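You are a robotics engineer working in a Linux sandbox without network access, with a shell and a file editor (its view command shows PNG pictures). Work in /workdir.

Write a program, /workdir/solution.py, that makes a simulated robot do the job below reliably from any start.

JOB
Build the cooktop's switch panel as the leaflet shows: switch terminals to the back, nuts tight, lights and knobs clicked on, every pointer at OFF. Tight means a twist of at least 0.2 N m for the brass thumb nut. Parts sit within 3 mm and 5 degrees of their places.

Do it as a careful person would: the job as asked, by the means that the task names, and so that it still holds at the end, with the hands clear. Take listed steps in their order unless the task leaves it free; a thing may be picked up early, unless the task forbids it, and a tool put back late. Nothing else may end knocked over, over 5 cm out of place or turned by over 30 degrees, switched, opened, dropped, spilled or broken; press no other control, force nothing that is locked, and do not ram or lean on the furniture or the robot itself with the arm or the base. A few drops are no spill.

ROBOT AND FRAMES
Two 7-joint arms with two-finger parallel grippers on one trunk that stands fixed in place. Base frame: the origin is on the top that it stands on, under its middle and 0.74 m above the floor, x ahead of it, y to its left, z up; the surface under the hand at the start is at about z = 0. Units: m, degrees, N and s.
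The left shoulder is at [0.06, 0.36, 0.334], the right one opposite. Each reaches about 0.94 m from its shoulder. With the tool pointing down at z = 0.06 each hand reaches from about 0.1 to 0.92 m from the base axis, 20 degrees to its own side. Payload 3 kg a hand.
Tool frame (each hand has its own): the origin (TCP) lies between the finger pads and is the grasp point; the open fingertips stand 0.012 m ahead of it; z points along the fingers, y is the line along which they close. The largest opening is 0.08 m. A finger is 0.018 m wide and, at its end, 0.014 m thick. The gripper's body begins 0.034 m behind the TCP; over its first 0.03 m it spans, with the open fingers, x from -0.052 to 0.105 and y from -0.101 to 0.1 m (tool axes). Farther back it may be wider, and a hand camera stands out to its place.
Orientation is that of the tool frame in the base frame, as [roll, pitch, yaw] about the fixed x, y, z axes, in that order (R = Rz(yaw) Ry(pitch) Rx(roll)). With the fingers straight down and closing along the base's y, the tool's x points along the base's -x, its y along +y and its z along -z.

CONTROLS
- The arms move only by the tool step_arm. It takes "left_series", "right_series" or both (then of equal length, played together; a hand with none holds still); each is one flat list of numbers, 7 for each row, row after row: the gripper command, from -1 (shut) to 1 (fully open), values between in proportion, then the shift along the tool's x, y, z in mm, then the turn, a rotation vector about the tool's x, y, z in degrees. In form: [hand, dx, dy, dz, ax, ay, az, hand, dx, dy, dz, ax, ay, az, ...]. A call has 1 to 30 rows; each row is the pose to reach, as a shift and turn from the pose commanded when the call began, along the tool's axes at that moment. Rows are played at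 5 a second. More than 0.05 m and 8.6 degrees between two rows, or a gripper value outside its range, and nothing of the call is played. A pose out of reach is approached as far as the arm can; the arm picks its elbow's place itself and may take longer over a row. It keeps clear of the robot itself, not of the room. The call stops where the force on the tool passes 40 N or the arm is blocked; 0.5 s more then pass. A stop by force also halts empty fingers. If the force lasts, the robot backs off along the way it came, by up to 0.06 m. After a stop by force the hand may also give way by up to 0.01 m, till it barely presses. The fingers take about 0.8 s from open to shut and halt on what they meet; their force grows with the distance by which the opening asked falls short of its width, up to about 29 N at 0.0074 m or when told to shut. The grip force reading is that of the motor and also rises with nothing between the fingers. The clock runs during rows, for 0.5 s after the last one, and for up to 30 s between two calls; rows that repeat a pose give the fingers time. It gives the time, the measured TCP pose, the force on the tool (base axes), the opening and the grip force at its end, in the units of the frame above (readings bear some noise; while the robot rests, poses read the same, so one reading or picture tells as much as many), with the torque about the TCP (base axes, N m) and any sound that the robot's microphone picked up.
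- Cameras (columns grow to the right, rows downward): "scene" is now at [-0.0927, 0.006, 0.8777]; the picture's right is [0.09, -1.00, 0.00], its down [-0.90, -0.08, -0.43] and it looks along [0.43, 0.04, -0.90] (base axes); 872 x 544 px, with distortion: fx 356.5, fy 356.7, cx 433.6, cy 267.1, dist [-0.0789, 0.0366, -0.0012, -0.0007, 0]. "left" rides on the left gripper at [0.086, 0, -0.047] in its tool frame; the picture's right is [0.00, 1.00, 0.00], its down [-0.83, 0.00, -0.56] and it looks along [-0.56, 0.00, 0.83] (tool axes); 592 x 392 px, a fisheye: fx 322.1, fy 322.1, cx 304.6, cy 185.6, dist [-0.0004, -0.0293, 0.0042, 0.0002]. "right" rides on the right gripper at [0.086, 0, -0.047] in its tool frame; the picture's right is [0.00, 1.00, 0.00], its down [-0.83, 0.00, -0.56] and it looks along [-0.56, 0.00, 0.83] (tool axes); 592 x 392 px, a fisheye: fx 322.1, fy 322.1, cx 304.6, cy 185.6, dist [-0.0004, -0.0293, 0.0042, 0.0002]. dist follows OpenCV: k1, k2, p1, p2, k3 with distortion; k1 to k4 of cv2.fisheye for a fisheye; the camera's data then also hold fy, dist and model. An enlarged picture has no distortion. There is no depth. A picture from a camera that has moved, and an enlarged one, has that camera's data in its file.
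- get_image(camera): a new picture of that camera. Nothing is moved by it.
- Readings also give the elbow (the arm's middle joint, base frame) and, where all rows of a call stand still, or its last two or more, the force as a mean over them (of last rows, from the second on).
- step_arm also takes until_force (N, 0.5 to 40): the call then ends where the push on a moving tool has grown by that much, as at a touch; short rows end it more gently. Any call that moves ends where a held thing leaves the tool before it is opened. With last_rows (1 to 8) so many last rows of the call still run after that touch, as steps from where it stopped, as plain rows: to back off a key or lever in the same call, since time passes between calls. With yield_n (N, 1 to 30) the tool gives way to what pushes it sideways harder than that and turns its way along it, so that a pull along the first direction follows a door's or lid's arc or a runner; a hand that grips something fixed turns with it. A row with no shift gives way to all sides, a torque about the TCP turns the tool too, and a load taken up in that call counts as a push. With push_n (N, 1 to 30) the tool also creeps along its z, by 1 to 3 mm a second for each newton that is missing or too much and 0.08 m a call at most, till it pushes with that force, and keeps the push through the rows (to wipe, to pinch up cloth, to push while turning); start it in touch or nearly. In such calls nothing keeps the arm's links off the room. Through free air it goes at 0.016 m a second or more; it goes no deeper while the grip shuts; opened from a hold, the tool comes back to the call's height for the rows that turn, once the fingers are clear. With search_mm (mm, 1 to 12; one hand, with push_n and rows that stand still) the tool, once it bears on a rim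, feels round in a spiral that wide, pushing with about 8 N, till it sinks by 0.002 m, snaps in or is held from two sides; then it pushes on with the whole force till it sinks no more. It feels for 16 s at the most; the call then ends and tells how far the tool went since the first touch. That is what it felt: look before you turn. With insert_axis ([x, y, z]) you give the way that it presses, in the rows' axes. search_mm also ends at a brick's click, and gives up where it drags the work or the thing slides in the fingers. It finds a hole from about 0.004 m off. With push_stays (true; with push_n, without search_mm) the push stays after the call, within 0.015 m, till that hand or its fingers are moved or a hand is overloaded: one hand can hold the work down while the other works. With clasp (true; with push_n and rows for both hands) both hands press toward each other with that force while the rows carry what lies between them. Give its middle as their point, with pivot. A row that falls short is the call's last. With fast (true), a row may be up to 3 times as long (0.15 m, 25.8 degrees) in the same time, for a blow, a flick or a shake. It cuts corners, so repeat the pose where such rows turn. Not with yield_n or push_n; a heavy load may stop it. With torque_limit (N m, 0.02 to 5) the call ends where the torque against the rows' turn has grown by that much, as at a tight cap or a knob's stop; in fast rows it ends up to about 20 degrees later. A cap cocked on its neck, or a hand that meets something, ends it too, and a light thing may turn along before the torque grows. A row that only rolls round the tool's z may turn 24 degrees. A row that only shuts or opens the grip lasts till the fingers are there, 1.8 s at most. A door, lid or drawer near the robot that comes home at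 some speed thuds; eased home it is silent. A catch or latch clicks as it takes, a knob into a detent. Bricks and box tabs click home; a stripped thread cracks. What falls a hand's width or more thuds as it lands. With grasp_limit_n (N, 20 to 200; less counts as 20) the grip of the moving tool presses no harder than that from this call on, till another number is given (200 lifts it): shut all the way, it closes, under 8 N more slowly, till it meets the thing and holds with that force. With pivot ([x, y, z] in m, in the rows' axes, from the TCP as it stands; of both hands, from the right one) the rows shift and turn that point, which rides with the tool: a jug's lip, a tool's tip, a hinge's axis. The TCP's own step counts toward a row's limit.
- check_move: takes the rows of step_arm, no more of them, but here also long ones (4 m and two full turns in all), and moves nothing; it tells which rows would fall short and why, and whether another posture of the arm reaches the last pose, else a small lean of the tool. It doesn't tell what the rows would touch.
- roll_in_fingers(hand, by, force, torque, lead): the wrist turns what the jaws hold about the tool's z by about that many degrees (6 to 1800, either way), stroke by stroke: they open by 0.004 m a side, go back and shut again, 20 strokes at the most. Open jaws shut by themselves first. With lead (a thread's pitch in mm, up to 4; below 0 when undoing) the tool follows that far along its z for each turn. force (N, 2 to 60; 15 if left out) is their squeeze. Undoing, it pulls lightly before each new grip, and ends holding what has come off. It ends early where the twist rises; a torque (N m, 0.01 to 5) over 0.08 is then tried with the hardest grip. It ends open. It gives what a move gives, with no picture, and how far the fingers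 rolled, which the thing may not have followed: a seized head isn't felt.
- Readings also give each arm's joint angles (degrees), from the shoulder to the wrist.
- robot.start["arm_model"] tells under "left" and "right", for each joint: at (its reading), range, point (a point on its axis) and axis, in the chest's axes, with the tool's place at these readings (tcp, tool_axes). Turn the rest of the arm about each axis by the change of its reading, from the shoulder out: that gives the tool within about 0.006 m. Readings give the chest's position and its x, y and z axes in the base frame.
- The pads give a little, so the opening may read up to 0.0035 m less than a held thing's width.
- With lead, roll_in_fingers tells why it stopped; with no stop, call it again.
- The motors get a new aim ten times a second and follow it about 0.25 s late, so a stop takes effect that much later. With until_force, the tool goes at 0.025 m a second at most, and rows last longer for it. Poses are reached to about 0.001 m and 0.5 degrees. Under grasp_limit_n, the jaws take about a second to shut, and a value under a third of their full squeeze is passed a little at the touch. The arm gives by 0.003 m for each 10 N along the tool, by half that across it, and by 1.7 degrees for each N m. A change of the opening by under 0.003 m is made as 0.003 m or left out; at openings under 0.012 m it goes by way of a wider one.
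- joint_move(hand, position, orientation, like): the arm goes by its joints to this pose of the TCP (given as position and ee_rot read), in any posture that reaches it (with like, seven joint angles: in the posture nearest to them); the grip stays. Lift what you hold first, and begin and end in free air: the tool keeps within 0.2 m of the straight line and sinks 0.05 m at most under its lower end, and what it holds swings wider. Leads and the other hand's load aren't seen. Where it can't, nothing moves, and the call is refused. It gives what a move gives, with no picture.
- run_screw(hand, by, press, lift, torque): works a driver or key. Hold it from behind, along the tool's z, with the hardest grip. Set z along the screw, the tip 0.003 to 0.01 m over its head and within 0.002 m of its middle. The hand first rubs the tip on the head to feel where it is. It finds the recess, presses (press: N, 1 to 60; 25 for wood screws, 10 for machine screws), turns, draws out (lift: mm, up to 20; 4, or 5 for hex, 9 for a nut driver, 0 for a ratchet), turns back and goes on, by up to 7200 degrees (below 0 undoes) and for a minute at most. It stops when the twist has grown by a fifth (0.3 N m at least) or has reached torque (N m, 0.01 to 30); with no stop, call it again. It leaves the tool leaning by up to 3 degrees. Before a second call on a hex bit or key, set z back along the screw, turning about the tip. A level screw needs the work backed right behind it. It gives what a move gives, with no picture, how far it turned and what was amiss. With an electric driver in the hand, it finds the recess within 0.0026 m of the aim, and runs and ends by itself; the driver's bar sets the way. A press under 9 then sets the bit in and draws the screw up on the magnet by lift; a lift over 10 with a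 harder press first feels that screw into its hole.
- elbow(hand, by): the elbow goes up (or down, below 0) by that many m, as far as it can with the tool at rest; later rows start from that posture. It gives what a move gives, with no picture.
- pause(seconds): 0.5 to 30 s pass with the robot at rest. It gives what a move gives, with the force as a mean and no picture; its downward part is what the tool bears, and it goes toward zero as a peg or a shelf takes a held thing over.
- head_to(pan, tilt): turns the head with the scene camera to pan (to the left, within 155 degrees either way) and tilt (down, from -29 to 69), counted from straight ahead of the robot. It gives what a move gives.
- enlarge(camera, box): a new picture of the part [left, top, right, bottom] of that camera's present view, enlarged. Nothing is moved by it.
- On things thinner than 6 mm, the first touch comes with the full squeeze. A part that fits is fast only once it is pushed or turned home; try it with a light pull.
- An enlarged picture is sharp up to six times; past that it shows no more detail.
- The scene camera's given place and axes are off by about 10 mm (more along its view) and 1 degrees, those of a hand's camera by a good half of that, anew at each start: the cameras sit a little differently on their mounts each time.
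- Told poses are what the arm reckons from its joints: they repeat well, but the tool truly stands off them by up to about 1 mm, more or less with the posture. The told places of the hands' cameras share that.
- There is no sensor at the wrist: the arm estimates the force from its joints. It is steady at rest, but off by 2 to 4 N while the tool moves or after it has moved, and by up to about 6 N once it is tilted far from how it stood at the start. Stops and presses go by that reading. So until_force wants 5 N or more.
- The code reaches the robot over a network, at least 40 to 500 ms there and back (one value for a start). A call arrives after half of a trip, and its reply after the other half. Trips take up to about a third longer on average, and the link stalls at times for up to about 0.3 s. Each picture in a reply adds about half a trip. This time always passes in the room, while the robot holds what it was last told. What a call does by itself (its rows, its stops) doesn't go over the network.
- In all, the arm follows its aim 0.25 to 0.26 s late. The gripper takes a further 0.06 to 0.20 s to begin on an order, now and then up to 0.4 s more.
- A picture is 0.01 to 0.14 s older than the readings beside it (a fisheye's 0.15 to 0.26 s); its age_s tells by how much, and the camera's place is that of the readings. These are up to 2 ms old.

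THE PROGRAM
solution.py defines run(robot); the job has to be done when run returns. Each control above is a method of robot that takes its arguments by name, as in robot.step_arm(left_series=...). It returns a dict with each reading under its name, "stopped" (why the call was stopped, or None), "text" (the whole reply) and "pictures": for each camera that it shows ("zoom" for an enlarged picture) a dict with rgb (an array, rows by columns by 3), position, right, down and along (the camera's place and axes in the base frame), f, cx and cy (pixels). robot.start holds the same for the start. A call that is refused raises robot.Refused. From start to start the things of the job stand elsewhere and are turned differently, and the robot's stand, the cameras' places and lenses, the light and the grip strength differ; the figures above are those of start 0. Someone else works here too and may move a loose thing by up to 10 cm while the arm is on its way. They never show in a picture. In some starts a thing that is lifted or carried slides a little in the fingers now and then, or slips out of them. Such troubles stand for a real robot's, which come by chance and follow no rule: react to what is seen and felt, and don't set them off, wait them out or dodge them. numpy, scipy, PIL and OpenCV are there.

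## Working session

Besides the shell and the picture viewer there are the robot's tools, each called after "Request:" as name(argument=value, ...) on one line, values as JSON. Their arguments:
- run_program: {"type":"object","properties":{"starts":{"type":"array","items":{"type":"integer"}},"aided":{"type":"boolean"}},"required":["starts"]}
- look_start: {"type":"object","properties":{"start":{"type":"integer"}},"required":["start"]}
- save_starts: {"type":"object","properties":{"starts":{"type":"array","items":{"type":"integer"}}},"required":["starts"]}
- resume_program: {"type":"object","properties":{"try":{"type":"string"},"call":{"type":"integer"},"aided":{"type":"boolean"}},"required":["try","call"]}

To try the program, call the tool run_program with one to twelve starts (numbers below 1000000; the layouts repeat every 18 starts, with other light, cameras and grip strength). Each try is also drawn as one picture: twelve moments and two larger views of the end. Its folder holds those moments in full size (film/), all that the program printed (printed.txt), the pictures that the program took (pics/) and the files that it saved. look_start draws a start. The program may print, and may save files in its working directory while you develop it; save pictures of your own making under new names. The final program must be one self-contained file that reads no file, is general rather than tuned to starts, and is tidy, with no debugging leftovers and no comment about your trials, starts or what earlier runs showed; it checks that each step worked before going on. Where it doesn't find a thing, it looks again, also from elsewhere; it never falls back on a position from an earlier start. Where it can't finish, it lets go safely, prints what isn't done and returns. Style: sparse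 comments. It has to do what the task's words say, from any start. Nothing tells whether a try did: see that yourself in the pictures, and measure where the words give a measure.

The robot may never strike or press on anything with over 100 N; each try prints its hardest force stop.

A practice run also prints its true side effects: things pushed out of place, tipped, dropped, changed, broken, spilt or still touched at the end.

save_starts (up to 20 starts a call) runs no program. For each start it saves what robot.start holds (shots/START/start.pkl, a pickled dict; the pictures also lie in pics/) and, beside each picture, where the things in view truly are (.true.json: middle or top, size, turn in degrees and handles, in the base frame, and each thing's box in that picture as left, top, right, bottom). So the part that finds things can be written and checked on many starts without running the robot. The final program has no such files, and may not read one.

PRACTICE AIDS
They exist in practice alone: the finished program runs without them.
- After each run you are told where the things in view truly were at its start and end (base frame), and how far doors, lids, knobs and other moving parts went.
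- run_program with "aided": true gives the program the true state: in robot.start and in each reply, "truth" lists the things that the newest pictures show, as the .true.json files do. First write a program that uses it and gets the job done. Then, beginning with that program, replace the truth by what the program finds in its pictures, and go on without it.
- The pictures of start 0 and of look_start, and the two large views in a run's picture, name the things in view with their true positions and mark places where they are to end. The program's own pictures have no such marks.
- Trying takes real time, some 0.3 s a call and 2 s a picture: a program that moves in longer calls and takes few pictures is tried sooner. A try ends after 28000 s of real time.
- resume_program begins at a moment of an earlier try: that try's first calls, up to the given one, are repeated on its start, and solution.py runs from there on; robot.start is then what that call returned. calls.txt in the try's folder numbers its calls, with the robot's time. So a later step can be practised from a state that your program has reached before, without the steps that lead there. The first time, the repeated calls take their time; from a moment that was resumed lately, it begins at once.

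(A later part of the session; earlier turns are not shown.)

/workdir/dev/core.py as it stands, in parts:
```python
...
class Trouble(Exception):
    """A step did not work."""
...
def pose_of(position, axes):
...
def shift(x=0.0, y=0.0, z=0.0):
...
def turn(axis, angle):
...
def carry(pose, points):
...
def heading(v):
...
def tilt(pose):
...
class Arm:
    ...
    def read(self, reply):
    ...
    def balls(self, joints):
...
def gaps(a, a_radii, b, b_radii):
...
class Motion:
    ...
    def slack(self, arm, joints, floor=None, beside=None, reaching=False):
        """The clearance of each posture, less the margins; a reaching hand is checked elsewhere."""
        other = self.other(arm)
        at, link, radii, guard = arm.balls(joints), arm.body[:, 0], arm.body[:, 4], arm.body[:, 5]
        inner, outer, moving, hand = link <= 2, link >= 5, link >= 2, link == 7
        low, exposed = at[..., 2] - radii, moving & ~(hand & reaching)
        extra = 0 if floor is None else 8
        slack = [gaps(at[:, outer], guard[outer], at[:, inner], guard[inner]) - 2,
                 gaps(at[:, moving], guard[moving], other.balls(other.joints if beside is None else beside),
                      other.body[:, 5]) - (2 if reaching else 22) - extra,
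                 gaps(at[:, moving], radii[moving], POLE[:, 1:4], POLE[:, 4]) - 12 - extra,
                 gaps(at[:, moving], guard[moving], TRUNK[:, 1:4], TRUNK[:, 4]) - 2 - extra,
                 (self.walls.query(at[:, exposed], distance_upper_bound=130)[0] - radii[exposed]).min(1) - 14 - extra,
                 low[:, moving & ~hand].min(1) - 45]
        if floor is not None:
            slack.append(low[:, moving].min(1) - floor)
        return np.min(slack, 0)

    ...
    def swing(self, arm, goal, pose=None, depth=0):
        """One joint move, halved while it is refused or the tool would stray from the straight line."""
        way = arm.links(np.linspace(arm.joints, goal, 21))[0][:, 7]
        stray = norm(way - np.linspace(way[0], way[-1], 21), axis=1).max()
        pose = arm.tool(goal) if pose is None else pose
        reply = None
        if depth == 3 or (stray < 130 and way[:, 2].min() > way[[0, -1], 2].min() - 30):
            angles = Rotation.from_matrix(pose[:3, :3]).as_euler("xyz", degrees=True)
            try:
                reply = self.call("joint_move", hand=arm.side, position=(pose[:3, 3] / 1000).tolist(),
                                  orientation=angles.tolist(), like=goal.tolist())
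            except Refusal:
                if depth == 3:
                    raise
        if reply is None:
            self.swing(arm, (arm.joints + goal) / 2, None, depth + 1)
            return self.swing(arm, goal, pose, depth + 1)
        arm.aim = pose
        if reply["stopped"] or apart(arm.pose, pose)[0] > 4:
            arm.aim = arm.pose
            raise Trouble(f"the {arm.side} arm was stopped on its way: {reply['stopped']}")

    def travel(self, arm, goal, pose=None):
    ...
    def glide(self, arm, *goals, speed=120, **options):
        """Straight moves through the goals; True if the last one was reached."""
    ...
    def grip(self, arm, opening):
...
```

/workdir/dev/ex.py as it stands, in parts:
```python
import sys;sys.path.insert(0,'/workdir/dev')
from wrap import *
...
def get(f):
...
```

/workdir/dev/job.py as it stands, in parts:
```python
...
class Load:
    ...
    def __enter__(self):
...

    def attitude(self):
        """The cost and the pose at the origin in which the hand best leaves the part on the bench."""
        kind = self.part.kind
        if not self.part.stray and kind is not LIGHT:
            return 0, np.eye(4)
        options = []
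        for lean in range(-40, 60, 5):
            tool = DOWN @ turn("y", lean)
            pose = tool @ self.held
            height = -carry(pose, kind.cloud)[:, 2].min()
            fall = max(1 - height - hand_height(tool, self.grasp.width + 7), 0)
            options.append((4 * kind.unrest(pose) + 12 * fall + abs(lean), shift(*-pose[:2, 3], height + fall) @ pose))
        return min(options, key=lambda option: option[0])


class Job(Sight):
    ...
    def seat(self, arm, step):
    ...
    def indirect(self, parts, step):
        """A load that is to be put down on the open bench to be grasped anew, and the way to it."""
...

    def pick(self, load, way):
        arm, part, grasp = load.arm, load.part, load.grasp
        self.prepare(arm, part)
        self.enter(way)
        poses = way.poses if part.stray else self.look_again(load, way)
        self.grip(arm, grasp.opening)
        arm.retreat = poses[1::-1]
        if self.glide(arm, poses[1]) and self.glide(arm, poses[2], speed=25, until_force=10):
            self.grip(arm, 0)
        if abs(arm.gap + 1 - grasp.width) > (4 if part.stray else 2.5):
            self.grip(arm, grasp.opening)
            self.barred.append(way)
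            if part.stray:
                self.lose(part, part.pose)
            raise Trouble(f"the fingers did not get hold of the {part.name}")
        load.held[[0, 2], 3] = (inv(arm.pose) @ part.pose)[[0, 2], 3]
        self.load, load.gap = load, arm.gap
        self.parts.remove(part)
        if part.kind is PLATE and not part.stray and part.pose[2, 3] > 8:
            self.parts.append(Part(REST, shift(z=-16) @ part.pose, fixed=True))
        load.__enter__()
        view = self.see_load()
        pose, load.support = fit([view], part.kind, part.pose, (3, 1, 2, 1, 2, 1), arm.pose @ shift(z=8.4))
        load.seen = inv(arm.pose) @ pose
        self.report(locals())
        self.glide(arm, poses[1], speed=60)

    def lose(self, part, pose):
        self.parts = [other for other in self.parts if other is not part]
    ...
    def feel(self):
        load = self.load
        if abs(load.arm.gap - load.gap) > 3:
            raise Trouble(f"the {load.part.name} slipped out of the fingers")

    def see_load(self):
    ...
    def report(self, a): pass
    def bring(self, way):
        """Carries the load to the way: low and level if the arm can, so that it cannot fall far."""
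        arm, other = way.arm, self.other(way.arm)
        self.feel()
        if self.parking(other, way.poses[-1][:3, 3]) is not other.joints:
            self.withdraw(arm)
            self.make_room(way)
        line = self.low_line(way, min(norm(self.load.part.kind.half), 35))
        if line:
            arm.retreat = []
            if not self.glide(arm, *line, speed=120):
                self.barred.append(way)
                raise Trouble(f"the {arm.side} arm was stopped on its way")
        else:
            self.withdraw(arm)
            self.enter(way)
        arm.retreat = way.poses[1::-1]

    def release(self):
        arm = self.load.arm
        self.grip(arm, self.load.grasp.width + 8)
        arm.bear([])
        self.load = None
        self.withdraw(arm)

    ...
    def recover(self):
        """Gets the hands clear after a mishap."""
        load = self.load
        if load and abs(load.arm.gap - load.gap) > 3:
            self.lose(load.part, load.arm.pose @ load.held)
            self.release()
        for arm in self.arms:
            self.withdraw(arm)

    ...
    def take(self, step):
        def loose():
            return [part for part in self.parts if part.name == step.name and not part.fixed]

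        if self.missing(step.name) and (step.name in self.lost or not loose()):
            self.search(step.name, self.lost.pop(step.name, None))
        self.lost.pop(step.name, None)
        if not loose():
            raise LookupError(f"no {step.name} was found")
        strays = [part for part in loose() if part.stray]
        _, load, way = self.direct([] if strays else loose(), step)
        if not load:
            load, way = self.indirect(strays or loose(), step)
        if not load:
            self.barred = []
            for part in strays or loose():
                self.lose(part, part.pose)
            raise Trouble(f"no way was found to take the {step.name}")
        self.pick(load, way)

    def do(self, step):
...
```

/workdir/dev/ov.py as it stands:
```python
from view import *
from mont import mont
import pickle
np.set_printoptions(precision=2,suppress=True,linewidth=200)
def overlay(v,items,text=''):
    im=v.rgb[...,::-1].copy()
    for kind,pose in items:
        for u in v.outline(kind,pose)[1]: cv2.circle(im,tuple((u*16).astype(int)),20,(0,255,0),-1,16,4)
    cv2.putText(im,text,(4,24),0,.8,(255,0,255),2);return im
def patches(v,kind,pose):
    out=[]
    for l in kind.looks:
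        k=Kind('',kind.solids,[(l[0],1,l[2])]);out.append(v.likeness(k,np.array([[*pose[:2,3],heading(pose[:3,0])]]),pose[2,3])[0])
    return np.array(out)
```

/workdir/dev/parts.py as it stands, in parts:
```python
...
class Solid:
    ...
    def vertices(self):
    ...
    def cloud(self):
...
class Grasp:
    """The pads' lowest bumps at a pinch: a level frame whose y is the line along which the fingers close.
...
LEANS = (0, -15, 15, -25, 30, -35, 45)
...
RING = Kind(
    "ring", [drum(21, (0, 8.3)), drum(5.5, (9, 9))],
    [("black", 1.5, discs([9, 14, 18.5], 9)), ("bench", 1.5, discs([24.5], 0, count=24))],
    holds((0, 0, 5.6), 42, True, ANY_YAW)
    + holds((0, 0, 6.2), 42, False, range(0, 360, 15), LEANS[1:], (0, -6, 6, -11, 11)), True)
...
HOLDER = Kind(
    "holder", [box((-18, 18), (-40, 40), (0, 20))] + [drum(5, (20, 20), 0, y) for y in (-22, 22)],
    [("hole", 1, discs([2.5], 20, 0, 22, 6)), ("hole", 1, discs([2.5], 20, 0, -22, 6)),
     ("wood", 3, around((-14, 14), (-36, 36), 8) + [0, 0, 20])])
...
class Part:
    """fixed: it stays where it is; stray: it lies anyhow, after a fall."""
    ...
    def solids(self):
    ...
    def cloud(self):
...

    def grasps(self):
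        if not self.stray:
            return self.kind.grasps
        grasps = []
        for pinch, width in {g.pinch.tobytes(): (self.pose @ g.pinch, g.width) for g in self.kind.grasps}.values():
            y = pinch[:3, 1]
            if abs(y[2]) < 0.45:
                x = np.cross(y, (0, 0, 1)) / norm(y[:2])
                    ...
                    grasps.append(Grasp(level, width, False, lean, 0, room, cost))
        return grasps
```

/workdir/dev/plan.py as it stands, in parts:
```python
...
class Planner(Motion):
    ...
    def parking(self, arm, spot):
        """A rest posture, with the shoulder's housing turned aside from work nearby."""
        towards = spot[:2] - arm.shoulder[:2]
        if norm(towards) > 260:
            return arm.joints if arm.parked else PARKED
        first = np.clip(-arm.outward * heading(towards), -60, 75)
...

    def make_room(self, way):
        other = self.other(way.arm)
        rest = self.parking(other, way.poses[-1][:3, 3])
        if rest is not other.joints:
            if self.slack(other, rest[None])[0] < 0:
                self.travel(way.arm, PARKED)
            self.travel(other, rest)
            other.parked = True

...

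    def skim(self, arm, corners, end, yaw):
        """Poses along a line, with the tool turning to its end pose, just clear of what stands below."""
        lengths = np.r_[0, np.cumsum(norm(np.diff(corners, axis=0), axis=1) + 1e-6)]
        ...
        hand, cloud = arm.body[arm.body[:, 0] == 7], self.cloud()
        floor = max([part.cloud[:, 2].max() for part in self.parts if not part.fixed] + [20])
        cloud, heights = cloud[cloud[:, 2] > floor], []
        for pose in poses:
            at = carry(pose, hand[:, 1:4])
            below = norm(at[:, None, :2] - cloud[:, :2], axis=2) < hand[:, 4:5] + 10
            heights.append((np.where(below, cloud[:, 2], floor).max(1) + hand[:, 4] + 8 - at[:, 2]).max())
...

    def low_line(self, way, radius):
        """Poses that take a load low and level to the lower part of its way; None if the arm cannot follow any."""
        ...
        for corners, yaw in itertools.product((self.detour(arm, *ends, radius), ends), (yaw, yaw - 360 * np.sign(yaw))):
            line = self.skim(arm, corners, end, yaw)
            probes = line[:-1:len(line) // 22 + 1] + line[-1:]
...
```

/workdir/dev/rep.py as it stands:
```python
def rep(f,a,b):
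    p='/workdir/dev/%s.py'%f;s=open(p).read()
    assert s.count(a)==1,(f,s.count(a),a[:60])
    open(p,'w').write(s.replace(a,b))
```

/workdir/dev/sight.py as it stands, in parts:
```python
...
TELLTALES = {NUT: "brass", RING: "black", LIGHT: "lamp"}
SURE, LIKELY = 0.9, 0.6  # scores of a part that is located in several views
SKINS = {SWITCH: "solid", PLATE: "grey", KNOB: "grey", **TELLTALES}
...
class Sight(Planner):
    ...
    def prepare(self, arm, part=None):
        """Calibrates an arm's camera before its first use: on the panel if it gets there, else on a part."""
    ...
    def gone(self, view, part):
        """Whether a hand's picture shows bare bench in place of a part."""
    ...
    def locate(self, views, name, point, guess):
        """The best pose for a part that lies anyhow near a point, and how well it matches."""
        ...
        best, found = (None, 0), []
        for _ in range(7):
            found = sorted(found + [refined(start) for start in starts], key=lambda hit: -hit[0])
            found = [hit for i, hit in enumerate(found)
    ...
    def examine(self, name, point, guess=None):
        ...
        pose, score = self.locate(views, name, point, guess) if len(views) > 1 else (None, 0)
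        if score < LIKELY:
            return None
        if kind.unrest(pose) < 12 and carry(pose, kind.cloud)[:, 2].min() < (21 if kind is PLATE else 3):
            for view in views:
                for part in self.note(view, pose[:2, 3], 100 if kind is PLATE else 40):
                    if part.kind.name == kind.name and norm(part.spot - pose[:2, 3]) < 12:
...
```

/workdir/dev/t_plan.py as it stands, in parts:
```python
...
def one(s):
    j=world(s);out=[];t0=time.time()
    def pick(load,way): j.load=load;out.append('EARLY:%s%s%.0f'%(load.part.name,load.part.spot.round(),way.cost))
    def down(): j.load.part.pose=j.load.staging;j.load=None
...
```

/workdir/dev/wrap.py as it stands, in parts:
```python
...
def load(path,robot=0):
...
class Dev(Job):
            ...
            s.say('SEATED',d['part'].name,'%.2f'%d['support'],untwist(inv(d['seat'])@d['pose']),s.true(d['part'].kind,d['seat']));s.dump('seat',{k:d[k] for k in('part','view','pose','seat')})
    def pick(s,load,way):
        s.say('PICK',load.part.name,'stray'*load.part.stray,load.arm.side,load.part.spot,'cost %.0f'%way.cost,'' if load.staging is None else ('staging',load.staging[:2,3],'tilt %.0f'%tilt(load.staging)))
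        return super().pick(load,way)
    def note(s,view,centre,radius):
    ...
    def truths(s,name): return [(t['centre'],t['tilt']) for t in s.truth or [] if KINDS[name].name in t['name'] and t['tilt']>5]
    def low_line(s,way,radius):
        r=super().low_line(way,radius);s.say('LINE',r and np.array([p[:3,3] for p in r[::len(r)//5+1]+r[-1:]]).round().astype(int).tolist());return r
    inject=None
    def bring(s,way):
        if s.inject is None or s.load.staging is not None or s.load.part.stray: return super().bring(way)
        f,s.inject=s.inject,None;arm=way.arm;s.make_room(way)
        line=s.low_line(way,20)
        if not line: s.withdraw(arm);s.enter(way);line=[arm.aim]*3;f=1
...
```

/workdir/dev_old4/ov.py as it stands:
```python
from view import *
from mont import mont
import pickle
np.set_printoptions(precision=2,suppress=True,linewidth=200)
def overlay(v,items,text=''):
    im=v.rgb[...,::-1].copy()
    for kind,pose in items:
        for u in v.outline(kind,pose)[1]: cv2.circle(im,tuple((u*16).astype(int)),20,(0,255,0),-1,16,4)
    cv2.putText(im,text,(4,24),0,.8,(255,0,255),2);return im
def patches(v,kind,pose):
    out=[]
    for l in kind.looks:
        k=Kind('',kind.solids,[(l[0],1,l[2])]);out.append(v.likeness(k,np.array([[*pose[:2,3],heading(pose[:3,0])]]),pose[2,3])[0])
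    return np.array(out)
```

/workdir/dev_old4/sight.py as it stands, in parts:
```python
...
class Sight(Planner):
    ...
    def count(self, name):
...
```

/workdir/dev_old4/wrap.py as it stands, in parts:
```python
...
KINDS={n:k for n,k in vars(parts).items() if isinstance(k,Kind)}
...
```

View /workdir/pics/t.png

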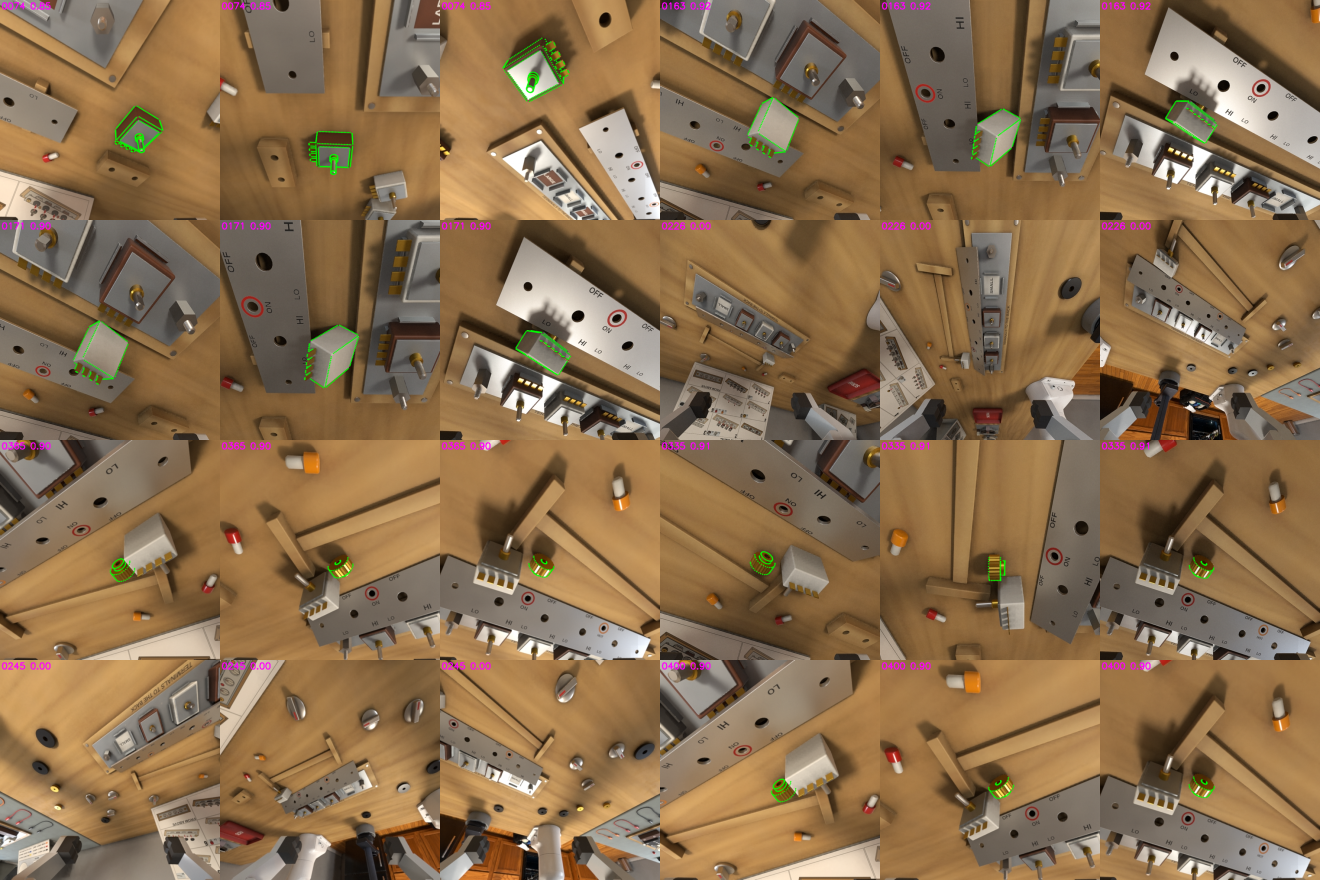

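```bash
cd /workdir; cat > /tmp/e.py <<'E'
import sys;sys.path.insert(0,'/workdir/dev')
from rep import rep
rep('sight','SURE, LIKELY = 0.9, 0.6','SURE, LIKELY = 0.8, 0.55')
rep('sight','for _ in range(7):\n            found','for _ in range(5):\n            found')
rep('sight','''        if score < LIKELY:
            return None
''','''        if score < LIKELY:
            return None
        if kind is RING and tilt(pose) > 90:
            pose = pose @ shift(z=8.3) @ turn("x", 180)
''')
rep('core','''            except Refusal:
                if depth == 3:
                    raise
''','''            except Refusal:
                if depth == 3:
                    if self.glide(arm, pose, speed=80):
                        return
                    raise
''')
rep('core','''        extra = 0 if floor is None else 8
        slack = [gaps(at[:, outer], guard[outer], at[:, inner], guard[inner]) - 2,''','''        extra = 0 if floor is None else 8
        slack = [gaps(at[:, outer], guard[outer], at[:, inner], guard[inner]) - 2 - extra,''')
rep('core','(2 if reaching else 22) - extra','(2 if reaching else 36) - extra')
rep('plan','''        if norm(towards) > 260:
            return arm.joints if''','''        if norm(towards) > 300:
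            return arm.joints if''')
rep('plan','''    def make_room(self, way):
        other = self.other(way.arm)
        rest = self.parking(other, way.poses[-1][:3, 3])
        if rest is not other.joints:
            if self.slack(other, rest[None])[0] < 0:
                self.travel(way.arm, PARKED)
''','''    def make_room(self, arm, pose):
        """Parks the other arm for work at a pose."""
        other = self.other(arm)
        rest = self.parking(other, pose[:3, 3])
        if rest is not other.joints:
            if gaps(arm.balls(arm.joints), arm.body[:, 5], other.balls(np.linspace(other.joints, rest, 9)),
                    other.body[:, 5]).min() < 100:
                self.travel(arm, PARKED)
''')
rep('plan','            self.make_room(way)\n','            self.make_room(way.arm, way.poses[-1])\n')
rep('job','            self.make_room(way)\n','            self.make_room(arm, way.poses[-1])\n')
rep('wrap','s.make_room(way)','s.make_room(arm,way.poses[-1])')
rep('job','''    def pick(self, load, way):
        arm, part, grasp = load.arm, load.part, load.grasp
        self.prepare(arm, part)
''','''    def pick(self, load, way, step):
        arm, part, grasp = load.arm, load.part, load.grasp
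        self.prepare(arm, part)
        self.make_room(arm, self.seat(arm, step) if load.staging is None else load.staging)
''')
rep('job','''take the {step.name}")
        self.pick(load, way)''','''take the {step.name}")
        self.pick(load, way, step)''')
rep('job','self.pick(load, way)\n','self.pick(load, way, STEPS[index])\n')
rep('wrap','def pick(s,load,way):','def pick(s,load,way,step):')
rep('wrap','super().pick(load,way)','super().pick(load,way,step)')
rep('t_plan','def pick(load,way)','def pick(load,way,st)')
rep('job','''        if abs(arm.gap + 1 - grasp.width) > (4 if part.stray else 2.5):
''','''        if not (2 < arm.gap < grasp.opening - 2 if load.staging is not None else abs(arm.gap + 1 - grasp.width) < 2.5):
''')
rep('job','''        load.__enter__()
        view = self.see_load()
        pose, load.support = fit([view], part.kind, part.pose, (3, 1, 2, 1, 2, 1), arm.pose @ shift(z=8.4))
        load.seen = inv(arm.pose) @ pose
        self.report(locals())
        self.glide(arm, poses[1], speed=60)
''','''        load.__enter__()
        if load.staging is None:
            view = self.see_load()
            pose, load.support = fit([view], part.kind, part.pose, (3, 1, 2, 1, 2, 1), arm.pose @ shift(z=8.4))
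            load.seen = inv(arm.pose) @ pose
            self.report(locals())
        self.glide(arm, shift(z=12) @ arm.aim, speed=40)
''')
rep('job','''        self.grip(arm, self.load.grasp.width + 8)
''','''        self.grip(arm, max(self.load.grasp.width, self.load.gap + 1) + 8)
''')
rep('job','''        if abs(load.arm.gap - load.gap) > 3:
            raise Trouble(f"the {load.part.name} slipped''','''        if load.gone():
            raise Trouble(f"the {load.part.name} slipped''')
rep('job','if load and abs(load.arm.gap - load.gap) > 3:','if load and load.gone():')
rep('job','''    def attitude(self):''','''    def gone(self):
        return self.arm.gap < 2 or abs(self.arm.gap - self.gap) > (3 if self.staging is None else 6)

    def attitude(self):''')
rep('plan','''    def skim(self, arm, corners, end, yaw):
        """Poses along a line, with the tool turning to its end pose, just clear of what stands below."""''','''    def skim(self, arm, corners, end, yaw, floor):
        """Poses along a line, with the tool turning to its end pose, just clear of a floor and what stands on it."""''')
rep('plan','''        floor = max([part.cloud[:, 2].max() for part in self.parts if not part.fixed] + [20])
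''','')
rep('plan','< hand[:, 4:5] + 10','< hand[:, 4:5] + 18')
rep('plan','def low_line(self, way, radius):','def low_line(self, way, radius, floor):')
rep('plan','self.skim(arm, corners, end, yaw)','self.skim(arm, corners, end, yaw, floor)')
rep('job','''        line = self.low_line(way, min(norm(self.load.part.kind.half), 35))
''','''        known = [part.name for part in [*self.parts, self.load.part]]
        unknown = [KINDS[name].height for name, count in NEEDED.items() if known.count(name) < count]
        floor = max([0 if HOLDER.name in known else HOLDER.height, *unknown])
        line = self.low_line(way, min(norm(self.load.part.kind.half), 35), floor)
''')
rep('wrap','def low_line(s,way,radius):\n        r=super().low_line(way,radius)','def low_line(s,way,*a):\n        r=super().low_line(way,*a)')
rep('wrap','s.low_line(way,20)','s.low_line(way,20,0)')
s=open('/workdir/dev/parts.py').read()
a=s.index('    def grasps(self):')
s=s[:a]+'''    def pinches(self):
        """Level frames at which a stray part can be pinched, with their widths and costs."""
        for pinch, width in {g.pinch.tobytes(): (self.pose @ g.pinch, g.width) for g in self.kind.grasps}.values():
            y = pinch[:3, 1]
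            if abs(y[2]) < 0.45:
                x = np.cross(y, (0, 0, 1)) / norm(y[:2])
                cost = 100 * abs(y[2]) + 5 * norm((pinch - self.pose)[:2, 3]) / np.sqrt(width)
                yield pose_of(pinch[:3, 3], np.c_[x, y, np.cross(x, y)]), width, cost
        for yaw in range(0, 360, 15):
            pinch = shift(*self.solids[0].vertices().mean(0)) @ turn("z", yaw)
            x, y, z = carry(inv(pinch), self.cloud).T
            y = y[(abs(x) < 12) & (z > -5)]
            if np.ptp(y) < 63:
                yield pinch @ shift(0, (y.min() + y.max()) / 2), np.ptp(y), 150

    def grasps(self):
        if not self.stray:
            return self.kind.grasps
        return [Grasp(inv(self.pose) @ shift(z=lift) @ pinch, width, False, lean, 0, room, cost + 5 * lift)
                for pinch, width, cost in self.pinches()
                for lift, lean, room in itertools.product((0, 3), (*LEANS, 55), (16, 8))]
'''
open('/workdir/dev/parts.py','w').write(s)
E
python /tmp/e.py; cat > /tmp/a.py <<'E'
import sys;sys.path.insert(0,'/workdir/dev')
from ex import *
F=sorted(glob.glob('/workdir/runs/038_start12/state_lost*'))
for st,ex,i in (('state_lost155','0163',3),('state_lost358','0365',6)):
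    j=Job.__new__(Job);vars(j).update(load('/workdir/runs/038_start12/%s.pkl'%st))
    d,_=get('/workdir/runs/038_start12/exam_%s.pkl'%ex);p,sc=j.locate(d['views'],d['name'],d['point'],d['guess'])
    k=KINDS[d['name']]
    if k.symmetric: p=p@turn('z',heading(p[2]))
    P=Part(k,p,d['name'].removesuffix(k.name).strip(),stray=True);j.parts.append(P);t=time.time();j.barred=[]
    l,w=j.indirect([P],STEPS[i]);print(sc,len(P.grasps()),l and (l.grasp.width,l.grasp.cost,w.cost,tilt(w.poses[-1]),l.staging[:3,3],tilt(l.staging)),time.time()-t)
E
python /tmp/a.py
```

```text
0.9263146681980415 1024 (40, np.float64(45.35628104857956), np.float64(254.21992973461585), np.float64(144.99832366368844), array([ 503.67, -464.78,   12.61]), np.float64(34.98203546217621)) 1.8550584316253662
0.9059305061987684 832 (np.float64(25.47468865965999), 210, np.float64(439.3145812292962), np.float64(135.00000000000003), array([183.29, 121.97,   6.36]), np.float64(46.856638739374226)) 1.7928075790405273
```

```bash
cd /workdir; ls; ls dev; wc -l dev/core.py dev/parts.py dev/plan.py dev/view.py dev/sight.py dev/job.py dev/wrap.py; cat dev/dev.sh
```

```text
dev
dev_old4
pics
runs
shots
solution.py
start0
__pycache__
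ba0.py
ba1.py
body.py
build.py
cal0.npy
cal0.pkl
core.py
dev.sh
ev.sh
ex.py
geo.py
job.py
kin.py
last.sh
lg.py
lib0.py
m.py
mech.py
mont.py
ov.py
panels.pkl
parts.py
plan.py
rep.py
scenecal.pkl
show.py
sight.py
t_core.py
t_find.py
t_guard.py
t_guard2.py
t_guard3.py
t_plan.py
t_scenecal.py
tri.py
tru.py
view.py
wrap.py
   425 dev/core.py
   244 dev/parts.py
   161 dev/plan.py
   195 dev/view.py
   405 dev/sight.py
   512 dev/job.py
   114 dev/wrap.py
  2056 total
#!/bin/bash
# dev.sh [args of wrap.main]
printf "import sys; sys.path.insert(0,'/workdir/dev')\nimport wrap\ndef run(robot): wrap.main(robot$1)\n" > /workdir/solution.py
```

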